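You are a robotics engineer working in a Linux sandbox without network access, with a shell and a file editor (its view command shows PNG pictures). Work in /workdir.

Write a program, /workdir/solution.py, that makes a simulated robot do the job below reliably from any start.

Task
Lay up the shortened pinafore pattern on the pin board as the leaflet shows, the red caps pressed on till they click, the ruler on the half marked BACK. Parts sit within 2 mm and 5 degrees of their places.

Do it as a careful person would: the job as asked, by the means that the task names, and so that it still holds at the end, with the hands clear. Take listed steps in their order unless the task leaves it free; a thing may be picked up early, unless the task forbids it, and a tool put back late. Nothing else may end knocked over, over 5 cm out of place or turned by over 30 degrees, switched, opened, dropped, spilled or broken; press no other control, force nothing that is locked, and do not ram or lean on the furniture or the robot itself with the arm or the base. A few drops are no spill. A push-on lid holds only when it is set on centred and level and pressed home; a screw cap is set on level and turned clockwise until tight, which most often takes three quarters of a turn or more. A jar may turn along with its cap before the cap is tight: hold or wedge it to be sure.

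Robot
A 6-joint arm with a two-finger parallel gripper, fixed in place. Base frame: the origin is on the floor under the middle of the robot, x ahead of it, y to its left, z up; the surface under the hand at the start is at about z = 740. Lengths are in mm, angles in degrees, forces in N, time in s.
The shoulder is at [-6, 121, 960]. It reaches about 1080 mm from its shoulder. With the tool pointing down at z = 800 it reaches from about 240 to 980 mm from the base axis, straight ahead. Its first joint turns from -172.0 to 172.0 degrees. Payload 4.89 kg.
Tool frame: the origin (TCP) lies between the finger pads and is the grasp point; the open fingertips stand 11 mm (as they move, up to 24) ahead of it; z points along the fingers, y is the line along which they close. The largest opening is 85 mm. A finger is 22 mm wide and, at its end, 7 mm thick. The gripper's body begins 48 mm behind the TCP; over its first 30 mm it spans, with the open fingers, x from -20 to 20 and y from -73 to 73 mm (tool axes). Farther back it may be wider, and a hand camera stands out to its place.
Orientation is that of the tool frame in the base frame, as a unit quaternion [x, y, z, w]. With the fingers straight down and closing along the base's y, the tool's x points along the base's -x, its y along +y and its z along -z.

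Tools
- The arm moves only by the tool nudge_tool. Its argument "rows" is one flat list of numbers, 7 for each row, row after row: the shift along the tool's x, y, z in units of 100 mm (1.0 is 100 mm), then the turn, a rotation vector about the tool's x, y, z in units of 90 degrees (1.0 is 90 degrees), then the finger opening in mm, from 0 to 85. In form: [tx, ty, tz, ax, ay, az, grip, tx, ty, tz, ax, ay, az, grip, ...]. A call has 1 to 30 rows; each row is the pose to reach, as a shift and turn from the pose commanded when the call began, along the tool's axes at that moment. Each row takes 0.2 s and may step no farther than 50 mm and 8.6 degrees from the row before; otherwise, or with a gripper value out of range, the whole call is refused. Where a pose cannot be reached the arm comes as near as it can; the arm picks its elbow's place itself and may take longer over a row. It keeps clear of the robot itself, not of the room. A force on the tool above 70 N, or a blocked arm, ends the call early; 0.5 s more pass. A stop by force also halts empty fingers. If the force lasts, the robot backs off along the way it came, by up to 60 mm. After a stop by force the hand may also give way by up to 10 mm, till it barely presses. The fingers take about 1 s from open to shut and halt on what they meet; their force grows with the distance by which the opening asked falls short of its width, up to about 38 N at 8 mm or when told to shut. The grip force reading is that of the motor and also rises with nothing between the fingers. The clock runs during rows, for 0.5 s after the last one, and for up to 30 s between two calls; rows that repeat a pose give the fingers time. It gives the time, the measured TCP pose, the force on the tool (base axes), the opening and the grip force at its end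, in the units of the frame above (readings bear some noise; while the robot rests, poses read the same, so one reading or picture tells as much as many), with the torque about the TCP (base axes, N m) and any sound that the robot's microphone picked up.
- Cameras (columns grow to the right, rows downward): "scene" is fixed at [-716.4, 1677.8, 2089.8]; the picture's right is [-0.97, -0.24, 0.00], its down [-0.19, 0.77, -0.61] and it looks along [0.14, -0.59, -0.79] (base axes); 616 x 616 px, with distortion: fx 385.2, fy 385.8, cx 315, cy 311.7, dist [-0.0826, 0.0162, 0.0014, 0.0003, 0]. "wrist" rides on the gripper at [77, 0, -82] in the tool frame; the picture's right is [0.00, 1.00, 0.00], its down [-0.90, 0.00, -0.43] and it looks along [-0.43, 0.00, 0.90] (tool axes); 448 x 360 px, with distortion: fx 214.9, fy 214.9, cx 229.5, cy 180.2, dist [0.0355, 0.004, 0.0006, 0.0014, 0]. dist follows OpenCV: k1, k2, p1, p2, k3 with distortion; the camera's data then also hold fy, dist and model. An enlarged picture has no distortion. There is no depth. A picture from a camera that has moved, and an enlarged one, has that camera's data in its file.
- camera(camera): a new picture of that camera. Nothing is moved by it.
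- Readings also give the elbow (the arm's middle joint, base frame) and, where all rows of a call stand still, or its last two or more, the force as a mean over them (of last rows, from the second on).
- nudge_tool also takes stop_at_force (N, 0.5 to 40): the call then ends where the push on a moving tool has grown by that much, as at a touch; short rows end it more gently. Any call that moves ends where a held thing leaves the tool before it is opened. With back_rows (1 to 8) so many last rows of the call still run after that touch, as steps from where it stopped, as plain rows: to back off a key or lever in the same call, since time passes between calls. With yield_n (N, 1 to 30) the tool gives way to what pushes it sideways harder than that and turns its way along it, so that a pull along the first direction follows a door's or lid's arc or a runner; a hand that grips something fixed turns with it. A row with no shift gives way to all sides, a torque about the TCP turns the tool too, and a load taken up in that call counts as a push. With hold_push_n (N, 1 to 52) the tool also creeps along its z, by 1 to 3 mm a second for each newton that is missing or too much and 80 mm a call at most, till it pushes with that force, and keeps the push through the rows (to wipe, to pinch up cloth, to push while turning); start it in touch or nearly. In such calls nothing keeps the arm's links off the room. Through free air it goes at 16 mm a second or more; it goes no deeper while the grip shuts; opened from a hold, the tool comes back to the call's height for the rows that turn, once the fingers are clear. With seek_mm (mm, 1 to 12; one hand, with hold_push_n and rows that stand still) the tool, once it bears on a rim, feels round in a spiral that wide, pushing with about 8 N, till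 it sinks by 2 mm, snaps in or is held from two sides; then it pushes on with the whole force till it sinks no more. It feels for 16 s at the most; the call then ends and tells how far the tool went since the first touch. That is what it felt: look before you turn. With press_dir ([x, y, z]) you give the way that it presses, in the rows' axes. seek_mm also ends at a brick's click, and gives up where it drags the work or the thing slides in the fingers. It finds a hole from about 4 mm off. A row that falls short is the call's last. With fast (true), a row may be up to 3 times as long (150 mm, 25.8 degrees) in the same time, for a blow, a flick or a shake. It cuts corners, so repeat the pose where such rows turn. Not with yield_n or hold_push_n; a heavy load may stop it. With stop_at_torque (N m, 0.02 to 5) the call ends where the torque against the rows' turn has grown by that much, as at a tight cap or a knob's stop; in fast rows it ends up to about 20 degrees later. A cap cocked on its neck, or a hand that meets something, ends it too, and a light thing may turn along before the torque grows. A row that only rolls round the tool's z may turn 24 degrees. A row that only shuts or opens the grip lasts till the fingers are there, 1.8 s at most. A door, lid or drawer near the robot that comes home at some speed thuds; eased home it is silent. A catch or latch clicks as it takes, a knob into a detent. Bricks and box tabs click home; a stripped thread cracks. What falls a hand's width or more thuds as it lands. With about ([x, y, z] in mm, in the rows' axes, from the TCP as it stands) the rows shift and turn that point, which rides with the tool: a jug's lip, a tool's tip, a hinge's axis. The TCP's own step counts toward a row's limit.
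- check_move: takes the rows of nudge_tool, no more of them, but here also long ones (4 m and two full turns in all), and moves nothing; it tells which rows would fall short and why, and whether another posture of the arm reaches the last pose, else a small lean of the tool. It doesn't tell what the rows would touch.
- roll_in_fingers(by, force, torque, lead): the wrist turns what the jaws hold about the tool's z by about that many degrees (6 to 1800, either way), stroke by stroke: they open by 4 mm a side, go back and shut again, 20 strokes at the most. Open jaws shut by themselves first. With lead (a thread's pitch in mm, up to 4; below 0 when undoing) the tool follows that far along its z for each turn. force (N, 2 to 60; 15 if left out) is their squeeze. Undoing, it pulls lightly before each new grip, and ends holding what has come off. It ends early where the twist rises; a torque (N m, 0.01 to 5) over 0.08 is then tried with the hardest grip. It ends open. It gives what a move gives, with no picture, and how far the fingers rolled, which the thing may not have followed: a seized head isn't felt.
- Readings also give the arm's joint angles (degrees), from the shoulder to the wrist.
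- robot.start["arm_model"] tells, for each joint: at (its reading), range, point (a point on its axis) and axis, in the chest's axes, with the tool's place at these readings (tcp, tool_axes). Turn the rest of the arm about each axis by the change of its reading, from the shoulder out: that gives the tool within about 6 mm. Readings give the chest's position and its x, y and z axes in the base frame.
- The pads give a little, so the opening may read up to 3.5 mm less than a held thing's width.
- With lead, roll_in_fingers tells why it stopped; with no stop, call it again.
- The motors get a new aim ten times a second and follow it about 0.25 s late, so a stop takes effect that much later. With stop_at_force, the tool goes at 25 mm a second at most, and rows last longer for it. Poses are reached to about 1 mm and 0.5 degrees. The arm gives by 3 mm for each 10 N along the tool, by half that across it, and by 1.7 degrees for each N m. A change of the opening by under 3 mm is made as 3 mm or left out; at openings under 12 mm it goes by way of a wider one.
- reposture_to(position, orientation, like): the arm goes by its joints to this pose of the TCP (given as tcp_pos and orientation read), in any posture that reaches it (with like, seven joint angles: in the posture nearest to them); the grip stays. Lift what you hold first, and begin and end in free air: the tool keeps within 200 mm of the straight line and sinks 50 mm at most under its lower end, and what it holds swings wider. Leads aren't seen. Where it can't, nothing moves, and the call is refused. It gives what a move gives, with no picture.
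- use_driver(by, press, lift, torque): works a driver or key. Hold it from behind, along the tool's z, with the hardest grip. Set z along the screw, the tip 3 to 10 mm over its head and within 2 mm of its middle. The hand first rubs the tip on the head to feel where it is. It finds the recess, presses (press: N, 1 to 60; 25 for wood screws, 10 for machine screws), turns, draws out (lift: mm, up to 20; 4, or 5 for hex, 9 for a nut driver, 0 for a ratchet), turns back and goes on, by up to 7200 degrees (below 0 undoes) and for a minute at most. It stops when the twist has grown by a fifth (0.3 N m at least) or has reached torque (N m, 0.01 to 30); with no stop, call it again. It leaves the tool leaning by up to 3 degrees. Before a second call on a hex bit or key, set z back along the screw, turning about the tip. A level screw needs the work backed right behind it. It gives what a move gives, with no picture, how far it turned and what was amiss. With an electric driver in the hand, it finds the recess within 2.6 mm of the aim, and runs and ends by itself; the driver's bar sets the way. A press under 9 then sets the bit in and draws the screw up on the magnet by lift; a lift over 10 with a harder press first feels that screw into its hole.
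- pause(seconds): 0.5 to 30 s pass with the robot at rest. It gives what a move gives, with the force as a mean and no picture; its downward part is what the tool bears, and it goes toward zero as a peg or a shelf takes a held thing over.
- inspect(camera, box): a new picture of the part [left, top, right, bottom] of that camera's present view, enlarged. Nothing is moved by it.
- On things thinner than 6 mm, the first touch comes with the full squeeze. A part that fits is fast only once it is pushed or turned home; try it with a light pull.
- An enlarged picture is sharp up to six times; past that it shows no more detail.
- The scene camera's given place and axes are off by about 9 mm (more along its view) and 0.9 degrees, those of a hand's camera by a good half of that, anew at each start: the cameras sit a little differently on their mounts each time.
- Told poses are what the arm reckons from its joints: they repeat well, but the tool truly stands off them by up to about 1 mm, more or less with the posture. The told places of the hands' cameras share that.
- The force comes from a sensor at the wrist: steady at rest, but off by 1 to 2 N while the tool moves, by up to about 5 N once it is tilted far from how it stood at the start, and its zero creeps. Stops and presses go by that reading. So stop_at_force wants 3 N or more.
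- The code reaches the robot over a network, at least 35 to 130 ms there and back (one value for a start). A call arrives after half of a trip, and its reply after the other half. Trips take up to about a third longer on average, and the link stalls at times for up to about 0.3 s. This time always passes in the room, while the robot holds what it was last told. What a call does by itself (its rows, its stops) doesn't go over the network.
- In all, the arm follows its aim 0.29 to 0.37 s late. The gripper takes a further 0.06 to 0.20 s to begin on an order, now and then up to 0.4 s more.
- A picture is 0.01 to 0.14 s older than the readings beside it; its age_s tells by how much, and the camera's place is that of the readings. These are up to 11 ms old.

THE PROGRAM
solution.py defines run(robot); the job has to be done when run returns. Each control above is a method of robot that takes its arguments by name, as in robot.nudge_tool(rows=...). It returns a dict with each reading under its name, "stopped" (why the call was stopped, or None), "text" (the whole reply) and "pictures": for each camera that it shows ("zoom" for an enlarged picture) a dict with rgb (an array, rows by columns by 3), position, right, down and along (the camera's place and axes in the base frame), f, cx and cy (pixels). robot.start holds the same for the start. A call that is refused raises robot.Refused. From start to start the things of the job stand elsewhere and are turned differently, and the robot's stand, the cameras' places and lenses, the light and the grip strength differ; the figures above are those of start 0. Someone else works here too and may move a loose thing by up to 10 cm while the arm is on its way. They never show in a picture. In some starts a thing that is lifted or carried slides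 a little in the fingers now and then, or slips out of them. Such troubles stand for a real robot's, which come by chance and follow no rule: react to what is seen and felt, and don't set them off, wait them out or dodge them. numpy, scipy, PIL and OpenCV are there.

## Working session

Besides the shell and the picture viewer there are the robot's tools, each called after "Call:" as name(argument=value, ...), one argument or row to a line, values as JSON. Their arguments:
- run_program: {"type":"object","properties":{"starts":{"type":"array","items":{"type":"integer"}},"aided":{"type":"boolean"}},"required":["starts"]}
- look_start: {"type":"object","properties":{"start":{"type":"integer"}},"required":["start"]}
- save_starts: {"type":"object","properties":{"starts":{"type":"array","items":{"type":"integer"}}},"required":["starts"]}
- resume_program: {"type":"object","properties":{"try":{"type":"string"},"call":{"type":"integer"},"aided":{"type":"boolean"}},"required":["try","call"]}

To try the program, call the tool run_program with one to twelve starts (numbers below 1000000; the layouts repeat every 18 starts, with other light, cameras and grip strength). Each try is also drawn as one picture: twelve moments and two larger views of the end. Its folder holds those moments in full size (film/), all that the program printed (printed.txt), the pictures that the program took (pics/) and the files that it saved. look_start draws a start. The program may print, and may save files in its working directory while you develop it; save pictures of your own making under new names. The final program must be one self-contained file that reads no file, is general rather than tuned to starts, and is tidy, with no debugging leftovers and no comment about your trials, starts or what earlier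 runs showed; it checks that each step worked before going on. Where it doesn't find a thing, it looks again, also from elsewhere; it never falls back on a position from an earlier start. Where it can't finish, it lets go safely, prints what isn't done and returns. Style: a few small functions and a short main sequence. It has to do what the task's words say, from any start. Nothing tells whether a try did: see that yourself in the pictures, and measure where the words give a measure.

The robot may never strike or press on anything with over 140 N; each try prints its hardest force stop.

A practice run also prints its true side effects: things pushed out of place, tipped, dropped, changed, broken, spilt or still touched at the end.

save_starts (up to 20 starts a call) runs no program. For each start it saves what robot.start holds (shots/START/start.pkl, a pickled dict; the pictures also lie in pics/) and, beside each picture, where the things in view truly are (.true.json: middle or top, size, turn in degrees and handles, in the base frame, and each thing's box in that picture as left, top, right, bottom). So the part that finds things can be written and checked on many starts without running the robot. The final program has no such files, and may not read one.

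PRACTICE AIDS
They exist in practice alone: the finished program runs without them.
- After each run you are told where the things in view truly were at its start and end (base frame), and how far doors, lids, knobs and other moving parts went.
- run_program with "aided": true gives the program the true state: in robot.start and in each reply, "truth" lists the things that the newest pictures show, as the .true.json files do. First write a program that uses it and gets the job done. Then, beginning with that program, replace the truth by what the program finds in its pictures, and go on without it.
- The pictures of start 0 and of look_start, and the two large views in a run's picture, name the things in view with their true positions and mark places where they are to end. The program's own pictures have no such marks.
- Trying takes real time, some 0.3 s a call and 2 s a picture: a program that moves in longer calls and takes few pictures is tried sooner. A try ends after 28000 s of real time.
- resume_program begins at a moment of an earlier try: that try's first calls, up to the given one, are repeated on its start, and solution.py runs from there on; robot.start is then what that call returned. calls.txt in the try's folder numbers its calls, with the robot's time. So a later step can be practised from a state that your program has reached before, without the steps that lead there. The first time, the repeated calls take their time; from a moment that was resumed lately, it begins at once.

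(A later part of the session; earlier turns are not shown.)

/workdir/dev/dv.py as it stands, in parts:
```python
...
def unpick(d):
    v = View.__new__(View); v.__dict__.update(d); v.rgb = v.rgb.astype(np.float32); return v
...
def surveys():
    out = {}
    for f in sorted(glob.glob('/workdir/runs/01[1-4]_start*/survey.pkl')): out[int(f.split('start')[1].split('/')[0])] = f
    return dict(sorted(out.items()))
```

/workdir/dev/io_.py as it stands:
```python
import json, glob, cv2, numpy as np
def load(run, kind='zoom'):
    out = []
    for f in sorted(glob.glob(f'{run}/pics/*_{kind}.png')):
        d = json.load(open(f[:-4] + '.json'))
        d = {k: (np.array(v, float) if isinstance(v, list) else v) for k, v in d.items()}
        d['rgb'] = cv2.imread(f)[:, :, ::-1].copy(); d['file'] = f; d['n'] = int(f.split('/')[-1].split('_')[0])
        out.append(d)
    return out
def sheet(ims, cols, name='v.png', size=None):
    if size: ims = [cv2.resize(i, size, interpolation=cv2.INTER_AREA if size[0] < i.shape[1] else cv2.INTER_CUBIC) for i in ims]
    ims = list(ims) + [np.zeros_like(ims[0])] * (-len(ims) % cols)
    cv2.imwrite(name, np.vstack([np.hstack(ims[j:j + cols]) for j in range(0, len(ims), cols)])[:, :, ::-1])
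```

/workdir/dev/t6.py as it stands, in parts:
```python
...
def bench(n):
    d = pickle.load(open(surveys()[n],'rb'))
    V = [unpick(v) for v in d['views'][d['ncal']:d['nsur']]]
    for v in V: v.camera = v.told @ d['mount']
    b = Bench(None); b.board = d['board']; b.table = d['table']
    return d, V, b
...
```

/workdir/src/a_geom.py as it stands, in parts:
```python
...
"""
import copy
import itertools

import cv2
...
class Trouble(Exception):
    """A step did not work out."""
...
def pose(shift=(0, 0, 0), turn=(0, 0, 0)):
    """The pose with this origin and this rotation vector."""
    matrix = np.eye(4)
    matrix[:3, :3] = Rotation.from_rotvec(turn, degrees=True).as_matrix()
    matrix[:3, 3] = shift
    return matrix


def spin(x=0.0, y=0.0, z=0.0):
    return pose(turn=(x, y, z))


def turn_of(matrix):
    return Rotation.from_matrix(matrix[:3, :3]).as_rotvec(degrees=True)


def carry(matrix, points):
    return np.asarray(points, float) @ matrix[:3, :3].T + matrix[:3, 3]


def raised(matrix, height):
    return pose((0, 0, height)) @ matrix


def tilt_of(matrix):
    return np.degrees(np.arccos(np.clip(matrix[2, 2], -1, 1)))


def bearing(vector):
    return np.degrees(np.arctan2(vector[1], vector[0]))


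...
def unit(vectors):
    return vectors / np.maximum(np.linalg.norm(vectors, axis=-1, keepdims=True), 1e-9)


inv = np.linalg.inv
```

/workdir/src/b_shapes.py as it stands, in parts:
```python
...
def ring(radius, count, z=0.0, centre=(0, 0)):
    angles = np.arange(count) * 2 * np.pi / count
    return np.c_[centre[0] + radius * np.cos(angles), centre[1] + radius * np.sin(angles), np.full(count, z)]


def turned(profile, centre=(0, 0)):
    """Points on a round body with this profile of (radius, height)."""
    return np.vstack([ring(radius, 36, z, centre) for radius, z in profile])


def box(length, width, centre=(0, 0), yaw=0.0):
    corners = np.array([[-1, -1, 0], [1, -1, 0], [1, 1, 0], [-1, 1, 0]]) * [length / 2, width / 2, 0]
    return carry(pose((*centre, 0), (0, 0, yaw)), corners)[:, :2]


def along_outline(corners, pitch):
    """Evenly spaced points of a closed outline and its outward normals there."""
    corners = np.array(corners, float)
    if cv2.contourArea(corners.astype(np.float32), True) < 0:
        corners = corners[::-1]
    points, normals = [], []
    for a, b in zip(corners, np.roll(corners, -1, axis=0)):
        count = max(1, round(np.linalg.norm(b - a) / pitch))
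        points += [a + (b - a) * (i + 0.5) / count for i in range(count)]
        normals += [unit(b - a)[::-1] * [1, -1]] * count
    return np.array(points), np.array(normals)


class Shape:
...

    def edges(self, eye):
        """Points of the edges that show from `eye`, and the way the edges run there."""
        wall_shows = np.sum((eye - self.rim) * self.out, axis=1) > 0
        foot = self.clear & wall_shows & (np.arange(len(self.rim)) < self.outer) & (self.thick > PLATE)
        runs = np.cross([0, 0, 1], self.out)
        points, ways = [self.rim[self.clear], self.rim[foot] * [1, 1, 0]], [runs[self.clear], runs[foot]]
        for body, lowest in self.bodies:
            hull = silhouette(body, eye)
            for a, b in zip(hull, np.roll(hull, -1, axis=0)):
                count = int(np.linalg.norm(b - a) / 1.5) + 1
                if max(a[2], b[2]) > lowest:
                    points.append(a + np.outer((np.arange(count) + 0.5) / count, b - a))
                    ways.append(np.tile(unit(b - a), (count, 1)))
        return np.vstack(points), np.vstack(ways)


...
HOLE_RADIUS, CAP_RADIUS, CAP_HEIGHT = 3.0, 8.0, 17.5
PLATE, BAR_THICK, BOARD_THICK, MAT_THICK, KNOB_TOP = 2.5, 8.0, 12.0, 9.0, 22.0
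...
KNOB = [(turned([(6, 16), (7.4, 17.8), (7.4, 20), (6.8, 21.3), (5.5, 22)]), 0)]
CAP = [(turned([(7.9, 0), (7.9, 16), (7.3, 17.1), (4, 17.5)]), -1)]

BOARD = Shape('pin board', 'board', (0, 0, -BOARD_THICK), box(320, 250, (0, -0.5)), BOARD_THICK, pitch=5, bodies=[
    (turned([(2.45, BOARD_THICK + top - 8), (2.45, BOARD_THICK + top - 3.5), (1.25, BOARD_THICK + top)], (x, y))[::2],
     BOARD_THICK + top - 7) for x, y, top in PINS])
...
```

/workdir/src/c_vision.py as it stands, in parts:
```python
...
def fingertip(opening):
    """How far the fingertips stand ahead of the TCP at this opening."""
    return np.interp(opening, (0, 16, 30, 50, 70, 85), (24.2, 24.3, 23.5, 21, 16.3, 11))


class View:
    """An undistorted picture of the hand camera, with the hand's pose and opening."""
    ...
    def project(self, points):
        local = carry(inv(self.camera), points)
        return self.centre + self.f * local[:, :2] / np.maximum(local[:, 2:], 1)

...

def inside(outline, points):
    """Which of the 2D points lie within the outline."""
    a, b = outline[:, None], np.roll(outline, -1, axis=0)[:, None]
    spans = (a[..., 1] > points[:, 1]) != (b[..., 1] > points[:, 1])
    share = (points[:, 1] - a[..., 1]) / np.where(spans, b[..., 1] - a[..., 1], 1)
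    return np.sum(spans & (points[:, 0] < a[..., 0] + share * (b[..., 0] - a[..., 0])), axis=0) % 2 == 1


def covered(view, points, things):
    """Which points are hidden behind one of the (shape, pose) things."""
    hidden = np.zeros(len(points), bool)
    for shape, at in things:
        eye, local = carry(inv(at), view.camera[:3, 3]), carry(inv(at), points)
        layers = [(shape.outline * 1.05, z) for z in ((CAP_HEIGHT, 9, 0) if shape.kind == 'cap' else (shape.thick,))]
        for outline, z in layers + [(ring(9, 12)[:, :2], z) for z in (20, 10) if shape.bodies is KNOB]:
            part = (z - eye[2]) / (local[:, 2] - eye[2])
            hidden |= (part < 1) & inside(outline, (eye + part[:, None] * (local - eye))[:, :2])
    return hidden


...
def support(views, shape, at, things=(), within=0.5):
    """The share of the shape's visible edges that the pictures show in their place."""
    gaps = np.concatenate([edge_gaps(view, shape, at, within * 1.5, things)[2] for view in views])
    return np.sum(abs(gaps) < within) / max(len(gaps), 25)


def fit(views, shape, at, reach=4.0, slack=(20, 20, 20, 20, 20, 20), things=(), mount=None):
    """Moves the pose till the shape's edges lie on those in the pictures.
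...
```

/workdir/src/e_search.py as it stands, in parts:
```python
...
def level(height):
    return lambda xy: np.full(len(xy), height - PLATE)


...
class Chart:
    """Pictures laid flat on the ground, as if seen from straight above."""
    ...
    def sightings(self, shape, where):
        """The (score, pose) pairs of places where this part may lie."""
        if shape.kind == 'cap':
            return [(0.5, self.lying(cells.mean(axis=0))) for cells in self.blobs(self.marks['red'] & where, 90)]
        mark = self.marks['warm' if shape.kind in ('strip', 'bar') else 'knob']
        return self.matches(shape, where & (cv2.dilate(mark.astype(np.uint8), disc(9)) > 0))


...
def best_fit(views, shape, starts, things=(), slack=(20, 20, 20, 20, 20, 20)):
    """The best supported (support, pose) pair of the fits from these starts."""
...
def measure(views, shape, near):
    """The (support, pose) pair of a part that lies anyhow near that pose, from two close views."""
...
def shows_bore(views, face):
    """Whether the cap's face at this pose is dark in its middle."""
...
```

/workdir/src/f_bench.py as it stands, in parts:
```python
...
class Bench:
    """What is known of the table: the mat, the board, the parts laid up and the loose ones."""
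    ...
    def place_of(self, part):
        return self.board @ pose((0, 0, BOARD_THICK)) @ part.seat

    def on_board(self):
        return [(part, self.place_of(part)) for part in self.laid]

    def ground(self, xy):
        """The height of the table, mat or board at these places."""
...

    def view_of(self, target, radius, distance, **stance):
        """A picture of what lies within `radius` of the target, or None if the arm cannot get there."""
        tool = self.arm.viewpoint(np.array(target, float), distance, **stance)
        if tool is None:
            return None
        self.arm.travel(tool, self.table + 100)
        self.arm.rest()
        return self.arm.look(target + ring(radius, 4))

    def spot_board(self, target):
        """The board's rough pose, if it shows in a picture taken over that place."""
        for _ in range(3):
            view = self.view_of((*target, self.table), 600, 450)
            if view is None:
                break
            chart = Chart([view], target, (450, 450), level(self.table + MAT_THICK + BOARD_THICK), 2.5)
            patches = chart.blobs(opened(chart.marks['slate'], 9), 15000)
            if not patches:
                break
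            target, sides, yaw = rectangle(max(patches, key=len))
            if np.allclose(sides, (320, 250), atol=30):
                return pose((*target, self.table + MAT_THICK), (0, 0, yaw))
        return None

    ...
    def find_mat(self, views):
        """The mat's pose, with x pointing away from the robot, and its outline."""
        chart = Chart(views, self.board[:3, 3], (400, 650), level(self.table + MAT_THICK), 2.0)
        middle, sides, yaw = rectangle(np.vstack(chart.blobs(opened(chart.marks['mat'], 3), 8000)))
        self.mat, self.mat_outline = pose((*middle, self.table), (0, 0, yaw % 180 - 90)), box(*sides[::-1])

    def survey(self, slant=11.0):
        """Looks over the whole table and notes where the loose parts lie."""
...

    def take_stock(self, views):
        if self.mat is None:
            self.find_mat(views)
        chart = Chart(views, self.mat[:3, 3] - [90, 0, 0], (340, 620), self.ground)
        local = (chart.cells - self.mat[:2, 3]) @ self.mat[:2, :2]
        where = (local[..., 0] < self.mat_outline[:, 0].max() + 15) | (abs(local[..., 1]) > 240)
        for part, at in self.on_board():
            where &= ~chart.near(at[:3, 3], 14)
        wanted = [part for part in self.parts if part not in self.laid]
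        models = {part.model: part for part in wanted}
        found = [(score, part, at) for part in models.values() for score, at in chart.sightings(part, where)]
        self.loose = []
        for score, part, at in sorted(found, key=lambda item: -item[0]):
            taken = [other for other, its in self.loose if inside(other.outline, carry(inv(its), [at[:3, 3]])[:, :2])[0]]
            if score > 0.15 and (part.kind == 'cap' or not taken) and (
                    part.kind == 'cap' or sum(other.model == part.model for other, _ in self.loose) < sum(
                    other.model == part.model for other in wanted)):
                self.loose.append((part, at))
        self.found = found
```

```bash
cd /workdir && python3 - <<'EOF'
s = open('src/a_geom.py').read()
s = s.replace("import copy\nimport itertools\n", "import collections\nimport copy\nimport itertools\n")
open('src/a_geom.py','w').write(s)

s = open('src/b_shapes.py').read()
s = s.replace('''    def edges(self, eye):''', '''    def surface(self):
        """Points all over the top of the thing."""
        cells = grid((0, 0), self.radius, 4)
        cells = cells[inside(self.outline, cells)]
        return np.vstack([np.c_[cells, np.full(len(cells), self.thick)], self.rim, *(body for body, _ in self.bodies)])

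    def alike(self, at):
        """The poses that cannot be told from this one."""
        step = {'cap': 15, 'bar': 180, 'ruler': 180}.get(self.kind, 360)
        return [at @ spin(z=yaw) for yaw in range(0, 360, step)]

    def edges(self, eye):''')
s = s.replace('''def along_outline(corners, pitch):''', '''def grid(middle, half_size, pitch):
    steps = np.arange(-half_size, half_size + 0.1, pitch)
    return np.stack(np.meshgrid(steps, steps), axis=2).reshape(-1, 2) + middle[:2]


def inside(outline, points):
    """Which of the 2D points lie within the outline."""
    a, b = outline[:, None], np.roll(outline, -1, axis=0)[:, None]
    spans = (a[..., 1] > points[:, 1]) != (b[..., 1] > points[:, 1])
    share = (points[:, 1] - a[..., 1]) / np.where(spans, b[..., 1] - a[..., 1], 1)
    return np.sum(spans & (points[:, 0] < a[..., 0] + share * (b[..., 0] - a[..., 0])), axis=0) % 2 == 1


def along_outline(corners, pitch):''')
s = s.replace('''CAP = [(turned([(7.9, 0), (7.9, 16), (7.3, 17.1), (4, 17.5)]), -1)]
''', '''CAP = [(turned([(7.9, 0), (7.9, 8), (7.9, 16), (7.3, 17.1), (4, 17.5)]), -1)]
ON_ITS_SIDE, ON_ITS_HEAD = pose((-CAP_HEIGHT / 2, 0, CAP_RADIUS), (0, 90, 0)), pose((0, 0, CAP_HEIGHT), (0, 180, 0))
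''')
open('src/b_shapes.py','w').write(s)

s = open('src/c_vision.py').read()
a = s.index('def inside('); b = s.index('def covered(')
s = s[:a] + s[b:]
open('src/c_vision.py','w').write(s)
EOF
cat > src/d_arm.py <<'EOF'
# ---------------------------------------------------------------- the arm

SHOULDER, ARM_OFFSET, WRIST_LINK, HAND_LENGTH, FULL_STRETCH = np.array([60, 0, 960]), 134, 100, 242, 811
DOWNWARD, WIDE_OPEN, FINGER_HALF = spin(y=180), 85.0, 11.0

Posture = collections.namedtuple('Posture', 'swing stretch roll wrist')


def posture(tool):
    """The first joint's angle, the arm's stretch, the last joint's angle and the wrist's two joints at this pose."""
    wrist = tool[:3, 3] - HAND_LENGTH * tool[:3, 2] - SHOULDER
    swing = np.arctan2(wrist[1], wrist[0]) - np.arcsin(min(1, ARM_OFFSET / np.hypot(*wrist[:2])))
    hinge = np.array([-np.sin(swing), np.cos(swing), 0])
    joints = np.array([wrist, wrist - WRIST_LINK * unit(np.cross(tool[:3, 2], hinge))])
    stretch = np.linalg.norm(joints[1] - ARM_OFFSET * hinge)
    return Posture(np.degrees(swing), stretch, bearing((hinge @ tool[:3, 1], hinge @ tool[:3, 0])), joints + SHOULDER)


def in_reach(tool, spare=0.0):
    stance = posture(tool)
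    return 240 + spare < stance.stretch < FULL_STRETCH - spare and abs(stance.roll) < 168 - spare


def coordinates(tool):
    """Position, lean and yaw of a pose; the yaw counts the way the last joint can go."""
    axis = np.cross([0, 0, -1], tool[:3, 2])
    lean = unit(axis) * (180 - tilt_of(tool))
    yaw, stance = bearing((pose(turn=-lean) @ tool @ DOWNWARD)[:3, 0]), posture(tool)
    return np.r_[tool[:3, 3], lean, yaw + 360 * round((stance.swing - stance.roll - yaw) / 360)]


def line(start, goal, step):
    """Poses on the straight way to the goal, at most `step` mm and 7 degrees apart."""
    first, way = coordinates(start), coordinates(goal) - coordinates(start)
    count = int(max(np.linalg.norm(way[:3]) / step, (np.linalg.norm(way[3:6]) + abs(way[6])) / 7)) + 1
    stops = first + np.outer(np.arange(1, count + 1) / count, way)
    return [pose(stop[:3], stop[3:6]) @ spin(z=stop[6]) @ DOWNWARD for stop in stops]


class Arm:
    """Moves the hand and takes its pictures. `held` is the part in the fingers and its pose there."""

    def __init__(self, robot):
        self.robot, self.grip, self.held, self.heard = robot, WIDE_OPEN, None, ''
        self.read(robot.start)
        self.lens = View(robot.start['pictures']['wrist'], self.at, self.opening)
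        self.bracket = inv(self.at) @ self.lens.told
        self.mount = np.eye(4)

    def read(self, reply):
        self.at = pose(reply['tcp_pos'], Rotation.from_quat(reply['orientation']).as_rotvec(degrees=True))
        self.opening, self.force = reply['grip_width'], np.array(reply['wrist_force'])
        self.heard += reply['text']
        return reply

    def follow(self, poses, **options):
        """Goes through the poses; tells whether it was stopped on the way."""
        for first in range(0, len(poses), 30):
            steps = [inv(self.at) @ goal for goal in poses[first:first + 30]]
            rows = [float(value) for step in steps for value in (*step[:3, 3] / 100, *turn_of(step) / 90, self.grip)]
            if self.read(self.robot.nudge_tool(rows=rows, **options))['stopped'] is not None:
                return True
        return False

    def go(self, poses):
        if self.follow(poses) or np.linalg.norm(self.at[:3, 3] - poses[-1][:3, 3]) > 10:
            raise Trouble('the hand did not get to its place')

    def feel(self, goal, force, step=2.0):
        """Goes slowly to the pose, till it pushes with that force; gives how far it fell short."""
        self.follow(line(self.at, goal, step), stop_at_force=force)
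        return np.linalg.norm(self.at[:3, 3] - goal[:3, 3])

    def settle(self, goal):
        """Goes to the pose in free air, as closely as the joints allow."""
        for _ in range(3):
            if np.linalg.norm(self.at[:3, 3] - goal[:3, 3]) > 0.45 or np.linalg.norm(turn_of(inv(self.at) @ goal)) > 0.3:
                self.go(line(self.at, goal, 30))

    def above(self, tool, floor):
        """The pose, raised as far as it takes to keep the hand and what it holds over the floor."""
        tips = np.c_[box(2 * FINGER_HALF, self.opening + 16), np.full(4, fingertip(0))]
        points = np.vstack([tips, ring(50, 8, -78), ring(25, 8, -72, (80, 0))])
        if self.held:
            points = np.vstack([points, carry(self.held[1], self.held[0].surface())])
        return raised(tool, max(0, floor - carry(tool, points)[:, 2].min()))

    def rise(self, floor):
        clear = self.above(self.at, floor)
        if clear[2, 3] > self.at[2, 3] + 3:
            self.go(line(self.at, clear, 25))

    def travel(self, goal, floor, opening=None):
        """Goes up, across over the floor and down to the pose, and sets the opening on the way across."""
        self.rise(floor)
        self.grip = opening or self.grip
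        way = [self.above(tool, floor) for tool in line(self.at, self.above(goal, floor), 35)]
        self.go(way)
        if way[-1][2, 3] > goal[2, 3] + 1:
            self.go(line(self.at, goal, 25))

    def set_grip(self, opening):
        self.grip = float(opening)
        self.follow([self.at] * 3)

    def rest(self):
        self.read(self.robot.pause(seconds=0.5))

    def look(self, points=None):
        """A picture that frames the points, or the camera's whole view."""
        size = np.array(self.lens.rgb.shape[1::-1], float)
        low, span = np.zeros(2), size
        if points is not None:
            self.lens.camera = self.at @ self.bracket @ self.mount
            pixels = np.clip(self.lens.project(points), 0, size)
            span = size * np.clip(np.max((np.ptp(pixels, axis=0) + 16) / size), 1 / 5, 1)
            low = np.clip((pixels.min(axis=0) + pixels.max(axis=0) - span) / 2, 0, size - span)
        reply = self.robot.inspect(camera='wrist', box=[int(value) for value in (*low, *(low + span))])
        view = View(reply['pictures']['zoom'], self.at, self.opening)
        view.camera = view.told @ self.mount
        return view

    def viewpoint(self, target, distance, yaw=None, slant=11.0, aside=0.0):
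        """A pose from which the camera sees the target clear of the fingers, more aslant if it is far."""
        yaw = bearing(target - SHOULDER) if yaw is None else yaw
        for angle in np.arange(slant, 60, 3):
            camera = pose(target, (0, 0, yaw)) @ spin(y=-angle) @ pose((0, aside, distance))
            tool = camera @ spin(y=11) @ DOWNWARD @ pose(-self.bracket[:3, 3])
            if in_reach(tool):
                return tool
        return None


EOF
python3 - <<'EOF'
s = open('/workdir/src/f_bench.py').read()
a = s.index('    def view_of'); b = s.index('    def spot_board')
s = s[:a] + '''    def floor(self):
        """The height above which nothing on the table is in the way."""
        return self.table + 62

    def has_room(self, tool):
        """Whether the wrist stays clear of the table, of the leaflet behind the mat and of what is beside the table."""
        if self.mat is None:
            return True
        x, y, z = carry(inv(self.mat), posture(tool).wrist).T
        return bool(np.all((x < 200) & (abs(y) < 600) & (z > 115)))

    def obstacles(self, around, but=None):
        """Points on all that is near that place, except on the loose part at the pose `but`."""
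        cells = np.vstack([grid(around, 50, 2), grid(around, 220, 8)])
        rim = along_outline(self.mat_outline, 2)[0]
        across, up = grid((0, 0), 240, 6).T
        leaflet = np.c_[self.mat_outline[:, 0].max() + 15 + (up + 240) * 0.4, across, (up + 240) * 0.6]
        things = [(BOARD, self.board)] + self.on_board() + [item for item in self.loose if item[1] is not but]
        points = np.vstack([np.c_[cells, self.ground(cells)], carry(self.mat, leaflet),
                            carry(self.mat, np.c_[rim, np.full(len(rim), MAT_THICK)]),
                            *(carry(at, shape.surface()) for shape, at in things)])
        return points[np.linalg.norm(points[:, :2] - around[:2], axis=1) < 220]

    def free_spot(self, part, near):
        """The level and empty place within easy reach that is nearest to `near`."""
        spots = carry(self.mat, [(x, y, 0) for x in (-260, -70, 0, 70) for y in range(-330, 331, 30)])[:, :2]
        for spot in sorted(spots, key=lambda spot: np.linalg.norm(spot - near[:2])):
            if 400 < np.linalg.norm(spot - SHOULDER[:2]) < 720:
                points = self.obstacles(spot)
                heights = points[np.linalg.norm(points[:, :2] - spot, axis=1) < max(part.radius + 8, 60), 2]
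                if np.ptp(heights) < 1:
                    return pose((*spot, heights[0]))
        raise Trouble('there is no free place on the table')

    def view_of(self, target, radius, distance, **stance):
        """A picture of what lies within `radius` of the target, or None if the arm cannot get there."""
        tool = self.arm.viewpoint(np.array(target, float), distance, **stance)
        if tool is None or not self.has_room(tool):
            return None
        self.arm.travel(tool, self.floor() + 10, None if self.arm.held else WIDE_OPEN)
        self.arm.rest()
        return self.arm.look(target + ring(radius, 4))

    def close_views(self, target, radius):
        """Two pictures from near by and from different sides."""
        views = []
        for aside in (-55, 55, 0, -110, 110):
            view = self.view_of(target, radius, 190, aside=aside)
            views += [view] * (view is not None)
            if len(views) == 2:
                return views
        raise Trouble('the camera cannot get near enough')

''' + s[b:]
a = s.index('    def take_stock')
s = s[:a] + '''    def take_stock(self, views):
        if self.mat is None:
            self.find_mat(views)
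        chart = Chart(views, self.mat[:3, 3] - [90, 0, 0], (340, 620), self.ground)
        local = (chart.cells - self.mat[:2, 3]) @ self.mat[:2, :2]
        where = (local[..., 0] < self.mat_outline[:, 0].max() + 15) | (abs(local[..., 1]) > 240)
        for part, at in self.on_board():
            where &= ~chart.near(at[:3, 3], 14)
        wanted = [part for part in self.parts if part not in self.laid]
        missing = collections.Counter(part.model for part in wanted)
        models = {part.model: part for part in wanted}.values()
        found = [(score, part, at) for part in models for score, at in chart.sightings(part, where) if score > 0.15]
        self.loose = []
        for _, part, at in sorted(found, key=lambda item: -item[0]):
            taken = any(inside(other.outline, carry(inv(its), [at[:3, 3]])[:, :2])[0] for other, its in self.loose)
            if part.kind == 'cap' or missing[part.model] > 0 and not taken:
                self.loose.append((part, at))
                missing[part.model] -= 1

    def forget(self, at):
        self.loose = [item for item in self.loose if item[1] is not at]

    def right_way_up(self, views, cap, at):
        """The cap's pose with its z from the bore to the top, and its y level."""
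        at = at if at[2, 2] > 0 else at @ ON_ITS_HEAD
        if tilt_of(at) > 50:
            for end in sorted((at, at @ ON_ITS_HEAD), key=lambda end: end[:3, 2] @ (end[:3, 3] - SHOULDER)):
                view = self.view_of(end[:3, 3], 28, 190, yaw=bearing(-end[:3, 2]), slant=45)
                if view is not None:
                    views, at = [view], fit(views + [view], cap, end, 2)
                    break
        if shows_bore(views, at @ ON_ITS_HEAD):
            at = at @ ON_ITS_HEAD
        return at @ spin(z=bearing(-at[2, :2]))

    def examine(self, part, near):
        """The exact pose of a loose part that was seen near that pose, or None."""
        views = self.close_views(near[:3, 3] + [0, 0, 5], part.radius + 26)
        share, at = measure(views, part, near)
        if share < 0.6 or any(np.linalg.norm((at - its)[:3, 3]) < 5 for other, its in self.on_board()):
            return None
        return self.right_way_up(views, part, at) if part.kind == 'cap' else at

    def find(self, part):
        """The pose of a loose part of this make; looks over the table again if it is not where it was seen."""
        for slant in (None, 11, 24):
            if slant:
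                self.survey(slant)
            for near in [at for other, at in self.loose if other.model == part.model]:
                self.forget(near)
                at = self.examine(part, near)
                if at is not None:
                    self.loose.append((part, at))
                    return at
        raise Trouble(f'the {part.name} was not found')

    def track_board(self, views, things):
        """Fits the board anew; tells whether the pictures show it where it was."""
        at = fit(views, BOARD, self.board, 3, (3, 3, 0.7, 0.02, 0.02, 0.7), things)
        shown = support(views, BOARD, at, things) > 0.45
        self.board = at if shown else self.board
        return shown

    def sighting_in_place(self, part):
        """The pose of the part as seen from its place, or None if it does not show there."""
        views = self.close_views(self.place_of(part)[:3, 3], max(part.radius + 26, 60))
        others = [item for item in self.on_board() if item[0] is not part]
        self.track_board(views, others + [(part, self.place_of(part))])
        share, at = best_fit(views, part, [raised(self.place_of(part), up) for up in (0, 4, 8)], others)
        return inv(self.place_of(part)) @ at if share > 0.5 else None


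'''
open('/workdir/src/f_bench.py','w').write(s)
EOF
cat > src/g_grasp.py <<'EOF'
# ---------------------------------------------------------------- choosing a grasp

Grasp = collections.namedtuple('Grasp', 'tool width opening cost')
Move = collections.namedtuple('Move', 'grasp start goal')


def pinch(width, yaw, lean, low, aside):
    """The TCP's pose for a thing at the origin, with the fingertips' lowest corners `low` over its underside."""
    tips = (aside, 0, low + FINGER_HALF * abs(np.sin(np.radians(lean))))
    return spin(z=yaw) @ pose(tips) @ spin(y=lean) @ DOWNWARD @ pose((0, 0, -fingertip(width)))


def pinches(width, height, yaws, lows, shifts=(0,), resting=np.eye(4)):
    """Grasps that are aimed at a point this high, for a thing that rests in that pose."""
    leans = (0, 10, -10, 20, -20, 30, -30, 35, -35, 42)
    for yaw, lean, low, shift, play in itertools.product(yaws, leans, lows, shifts, (6, 3)):
        aside = (low + FINGER_HALF * abs(np.sin(np.radians(lean))) - height) * np.tan(np.radians(lean)) + shift
        cost = abs(lean) / 8 + (low - lows[0]) / 2 + abs(shift) / 3 + (6 - play) / 2
        yield Grasp(inv(resting) @ pinch(width, yaw, lean, low, aside), width, width + 2 * play, cost)


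def turning_pinches():
    """Slanted grasps of a cap that clear the table both where it stands and where it lies."""
    for resting, slant, side in itertools.product((np.eye(4), ON_ITS_HEAD), (35, 45, 55), (1, -1)):
        aside = FINGER_HALF * np.cos(np.radians(slant)) + 1.6 - CAP_RADIUS
        tool = inv(resting) @ pinch(2 * CAP_RADIUS, 0, side * slant, 1.6, side * aside)
        yield Grasp(tool, 2 * CAP_RADIUS, 2 * CAP_RADIUS + 12, 0)


def grasps(part):
    if part.kind == 'bar':
        return [*pinches(18, 4, (90,), (1.6, 3.2), (0, 8, -8)), *pinches(56, 4, (0,), (1.6, 3.2), (0, 5, -5))]
    if part.kind == 'cap':
        shifts, width = (0, 5, -5), 2 * CAP_RADIUS
        return [*pinches(width, CAP_HEIGHT / 2, (0,), (2.5, 6, 10.5), shifts), *turning_pinches(),
                *pinches(width, CAP_RADIUS, (0, 180), (1.6, 3.5), shifts, ON_ITS_SIDE),
                *pinches(CAP_HEIGHT, CAP_RADIUS, (90, 270), (1.6, 3.5), shifts, ON_ITS_SIDE)]
    return list(pinches(15, KNOB_TOP - 3, bearing(part.holes[1] - part.holes[0]) + np.arange(0, 360, 15), (6, 10)))


def clearance(tool, grasp, points):
    """How near the points come to the fingers, the gripper's body or the camera; below 0 where they are in the way."""
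    x, y, z = carry(inv(tool), points).T
    back = fingertip(grasp.width) - z
    beside = abs(y) - np.minimum(grasp.opening / 2 + 7 + 0.7 * np.maximum(back - 12, 0), 75)
    fingers = np.maximum.reduce([-3 * back, abs(x) - FINGER_HALF - 0.4 * np.clip(back - 30, 0, 25), beside])
    body = np.maximum(z + 72, np.hypot(x, y) - 52)
    camera = np.maximum.reduce([z + 70, abs(x - 55) - 52, abs(y) - 28])
    return np.minimum.reduce([fingers, body, camera]).min()


def easiest(bench, grasp, poses, points):
    """The (cost, pose) pair of the part's pose at which this grasp is easiest; the cost is infinite if it suits none."""
    best = (np.inf, None)
    for at in poses:
        tool = at @ grasp.tool
        cost = ((180 - tilt_of(tool)) / 22) ** 2
        if tilt_of(tool) > 120 and cost < best[0] and in_reach(tool, 3) and bench.has_room(tool):
            cost += (posture(tool).roll / 140) ** 4
            room = clearance(tool, grasp, points) if cost < best[0] else 0
            if room > 0.8:
                best = min(best, (cost + max(0, 4.5 - room), at), key=lambda pair: pair[0])
    return best


def plan(bench, part, at, goals, most_lean=180):
    """The best move that takes the part from its pose to one of the goals, or None."""
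    near_start, near_goal = bench.obstacles(at[:3, 3], at), bench.obstacles(goals[0][:3, 3], at)
    least, move = np.inf, None
    for grasp in sorted(grasps(part), key=lambda grasp: grasp.cost):
        hidden = max(0, -carry(inv(grasp.tool), part.holes)[:, 0].min()) / 60
        if grasp.cost + hidden < least and 180 - tilt_of(grasp.tool) <= most_lean:
            taking, start = easiest(bench, grasp, part.alike(at), near_start)
            leaving, goal = easiest(bench, grasp, goals if start is not None else [], near_goal)
            if grasp.cost + hidden + taking + leaving < least:
                least, move = grasp.cost + hidden + taking + leaving, Move(grasp, start, goal)
    return move


def plan_regrasp(bench, part, at):
    """A move that sets the part down where it is easier to take: upright, or else a cap on its side."""
    spot = bench.free_spot(part, at[:3, 3])
    for resting in (np.eye(4), ON_ITS_SIDE)[:1 + (part.kind == 'cap')]:
        goals = [spot @ spin(z=yaw) @ resting @ spin(z=half) for yaw in range(0, 360, 15)
                 for half in ((0, 180) if resting is ON_ITS_SIDE else (0,))]
        move = plan(bench, part, at, goals)
        if move is not None:
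            return move
    raise Trouble(f'there is no way to take the {part.name}')


EOF
cat > dev/t8.py <<'EOF'
exec(open('/workdir/dev/dv.py').read())
import time, os
from multiprocessing import Pool
def stock(n):
    f = f'/tmp/stock{n}.pkl'
    d = pickle.load(open(surveys()[n],'rb'))
    b = Bench(None); b.board = d['board']; b.table = d['table']; M = {p.model:p for p in b.parts}
    if os.path.exists(f):
        b.mat, b.mat_outline, L = pickle.load(open(f,'rb')); b.loose = [(M[m],at) for m,at in L]; return b
    V = [unpick(v) for v in d['views'][d['ncal']:d['nsur']]]
    for v in V: v.camera = v.told @ d['mount']
    b.take_stock(V)
    for t, vs in d['close']:
        V = [unpick(v) for v in vs]
        i = int(np.argmin([np.linalg.norm(at[:2,3]-t['centre'][:2]) for p,at in b.loose])); p, near = b.loose[i]
        s, at = measure(V, p, near)
        if p.kind=='cap':
            if t['tilt']>170: at = at @ ON_ITS_HEAD
            at = at @ spin(z=bearing(-at[2,:2]))
        b.loose[i] = (p, at)
    pickle.dump((b.mat, b.mat_outline, [(p.model,at) for p,at in b.loose]), open(f,'wb'))
    return b
def desc(m):
    g = m.grasp; a, z = m.start@g.tool, m.goal@g.tool
    return f'lean {180-tilt_of(g.tool):.0f} w {g.width:.0f}/{g.opening:.0f} cost {g.cost:.1f} | pick tilt {180-tilt_of(a):.0f} cam {"down" if a[2,0]<-.05 else "up"} j6 {posture(a).roll:.0f} st {posture(a).stretch:.0f} | put tilt {180-tilt_of(z):.0f} cam {"down" if z[2,0]<-.05 else "up"} j6 {posture(z).roll:.0f} st {posture(z).stretch:.0f} at {z[:2,3].round()}'
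def job(a):
    n, flip = a
    b = stock(n); out=[]
    if flip:
        if not any(p.kind=='cap' and 50<tilt_of(at)<130 for p,at in b.loose): return ''
        b.loose = [(p, at@ON_ITS_HEAD@spin(z=180) if p.kind=='cap' and 50<tilt_of(at)<130 else at) for p,at in b.loose]
    for part in b.parts:
        at = [at for p,at in b.loose if p.model==part.model][0]
        for k in range(4):
            t0=time.process_time()
            m = plan(b, part, at, part.alike(b.place_of(part)), 12 if part.kind=='cap' else 22); direct = m is not None
            if not direct:
                try: m = plan_regrasp(b, part, at)
                except Trouble as e: out.append(f'{n} {part.name} FAIL {e}'); b.forget(at); break
            if (not direct or m.grasp.cost>0 or k) and (not flip or part.kind=='cap'): out.append(f'{n}{"f"*flip} {part.name} {at[:3,3].round()} t{tilt_of(at):.0f} {"direct" if direct else "park"}: {desc(m)} cpu {time.process_time()-t0:.1f}')
            b.forget(at)
            if direct: break
            at = m.goal; 
            if part.kind=='cap': at = at @ spin(z=bearing(-at[2,:2]))
            b.loose.insert(0,(part,at))
        b.laid.append(part)
    return '\n'.join(out)
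if __name__ == '__main__':
    with Pool(2) as p:
        for f in (0,1):
            for r in p.imap(job, [(n,f) for n in surveys()]):
                if r: print(r, flush=True)
EOF
time OMP_NUM_THREADS=1 python3 dev/t8.py 2>&1 | cut -c1-200
```

```text
< truncated: earlier output is in /tmp/bash_jobs.1000/cc3ea0da9889/stdout >
back skirt cap [474.  39. 740.] t0 park: lean 0 w 16/28 cost 0.0 | pick tilt 0 cam up j6 2 st 298 | put tilt 0 cam up j6 -1 st 316 at [474. 129.] cpu 1.9
5f back skirt cap [474. 129. 740.] t0 park: lean 0 w 16/28 cost 0.0 | pick tilt 0 cam up j6 -1 st 316 | put tilt 0 cam up j6 2 st 298 at [474.  39.] cpu 2.1
5f back skirt cap [474.  39. 740.] t0 park: lean 0 w 16/28 cost 0.0 | pick tilt 0 cam up j6 2 st 298 | put tilt 0 cam up j6 -1 st 316 at [474. 129.] cpu 2.1
7f front bodice cap [516. 604. 741.] t0 park: lean 0 w 16/28 cost 1.7 | pick tilt 0 cam up j6 43 st 643 | put tilt 0 cam up j6 3 st 595 at [421. 607.] cpu 2.4
7f front bodice cap [425. 610. 741.] t0 park: lean 0 w 16/28 cost 0.0 | pick tilt 0 cam up j6 3 st 600 | put tilt 0 cam up j6 -2 st 523 at [425. 520.] cpu 2.2
7f front bodice cap [425. 520. 741.] t0 park: lean 0 w 16/28 cost 0.0 | pick tilt 0 cam up j6 -2 st 523 | put tilt 0 cam up j6 6 st 450 at [425. 430.] cpu 2.4
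7f front bodice cap [425. 430. 741.] t0 park: lean 0 w 16/28 cost 0.0 | pick tilt 0 cam up j6 6 st 450 | put tilt 0 cam up j6 -3 st 384 at [425. 340.] cpu 2.1
7f front skirt cap [425. 340. 741.] t0 park: lean 0 w 16/28 cost 0.0 | pick tilt 0 cam up j6 -3 st 384 | put tilt 0 cam up j6 2 st 325 at [425. 250.] cpu 1.9
7f front skirt cap [425. 250. 741.] t0 park: lean 0 w 16/28 cost 0.0 | pick tilt 0 cam up j6 2 st 325 | put tilt 0 cam up j6 -3 st 384 at [425. 340.] cpu 1.8
7f front skirt cap [425. 340. 741.] t0 park: lean 0 w 16/28 cost 0.0 | pick tilt 0 cam up j6 -3 st 384 | put tilt 0 cam up j6 2 st 325 at [425. 250.] cpu 2.2
7f front skirt cap [425. 250. 741.] t0 park: lean 0 w 16/28 cost 0.0 | pick tilt 0 cam up j6 2 st 325 | put tilt 0 cam up j6 -3 st 384 at [425. 340.] cpu 2.3
7f back bodice cap [425. 340. 741.] t0 park: lean 0 w 16/28 cost 0.0 | pick tilt 0 cam up j6 -3 st 384 | put tilt 0 cam up j6 2 st 325 at [425. 250.] cpu 2.5
7f back bodice cap [425. 250. 741.] t0 park: lean 0 w 16/28 cost 0.0 | pick tilt 0 cam up j6 2 st 325 | put tilt 0 cam up j6 -3 st 384 at [425. 340.] cpu 2.5
7f back bodice cap [425. 340. 741.] t0 park: lean 0 w 16/28 cost 0.0 | pick tilt 0 cam up j6 -3 st 384 | put tilt 0 cam up j6 2 st 325 at [425. 250.] cpu 2.5
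7f back bodice cap [425. 250. 741.] t0 park: lean 0 w 16/28 cost 0.0 | pick tilt 0 cam up j6 2 st 325 | put tilt 0 cam up j6 -3 st 384 at [425. 340.] cpu 2.5
7f back skirt cap [425. 340. 741.] t0 park: lean 0 w 16/28 cost 0.0 | pick tilt 0 cam up j6 -3 st 384 | put tilt 0 cam up j6 2 st 325 at [425. 250.] cpu 2.5
7f back skirt cap [425. 250. 741.] t0 park: lean 0 w 16/28 cost 0.0 | pick tilt 0 cam up j6 2 st 325 | put tilt 0 cam up j6 -3 st 384 at [425. 340.] cpu 2.5
7f back skirt cap [425. 340. 741.] t0 park: lean 0 w 16/28 cost 0.0 | pick tilt 0 cam up j6 -3 st 384 | put tilt 0 cam up j6 2 st 325 at [425. 250.] cpu 2.5
7f back skirt cap [425. 250. 741.] t0 park: lean 0 w 16/28 cost 0.0 | pick tilt 0 cam up j6 2 st 325 | put tilt 0 cam up j6 -3 st 384 at [425. 340.] cpu 2.4
8f front bodice cap [ 385. -110.  739.] t0 park: lean 10 w 16/28 cost 1.2 | pick tilt 10 cam up j6 3 st 269 | put tilt 10 cam up j6 -2 st 439 at [567. -21.] cpu 1.7
8f front bodice cap [563. -20. 748.] t0 park: lean 0 w 16/28 cost 0.0 | pick tilt 0 cam up j6 -3 st 390 | put tilt 0 cam up j6 -1 st 461 at [633. -20.] cpu 2.6
8f front bodice cap [633. -20. 748.] t0 park: lean 0 w 16/28 cost 0.0 | pick tilt 0 cam up j6 -1 st 461 | put tilt 0 cam up j6 -3 st 390 at [563. -20.] cpu 2.6
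8f front bodice cap [563. -20. 748.] t0 park: lean 0 w 16/28 cost 0.0 | pick tilt 0 cam up j6 -3 st 390 | put tilt 0 cam up j6 -1 st 461 at [633. -20.] cpu 2.4
8f front skirt cap [633. -20. 748.] t0 park: lean 0 w 16/28 cost 0.0 | pick tilt 0 cam up j6 -1 st 461 | put tilt 0 cam up j6 -3 st 390 at [563. -20.] cpu 1.9
8f front skirt cap [563. -20. 748.] t0 park: lean 0 w 16/28 cost 0.0 | pick tilt 0 cam up j6 -3 st 390 | put tilt 0 cam up j6 -1 st 461 at [633. -20.] cpu 1.8
8f front skirt cap [633. -20. 748.] t0 pa
Still running in the background as job /tmp/bash_jobs.1000/cc3ea0da9889 (pid 2473).
```

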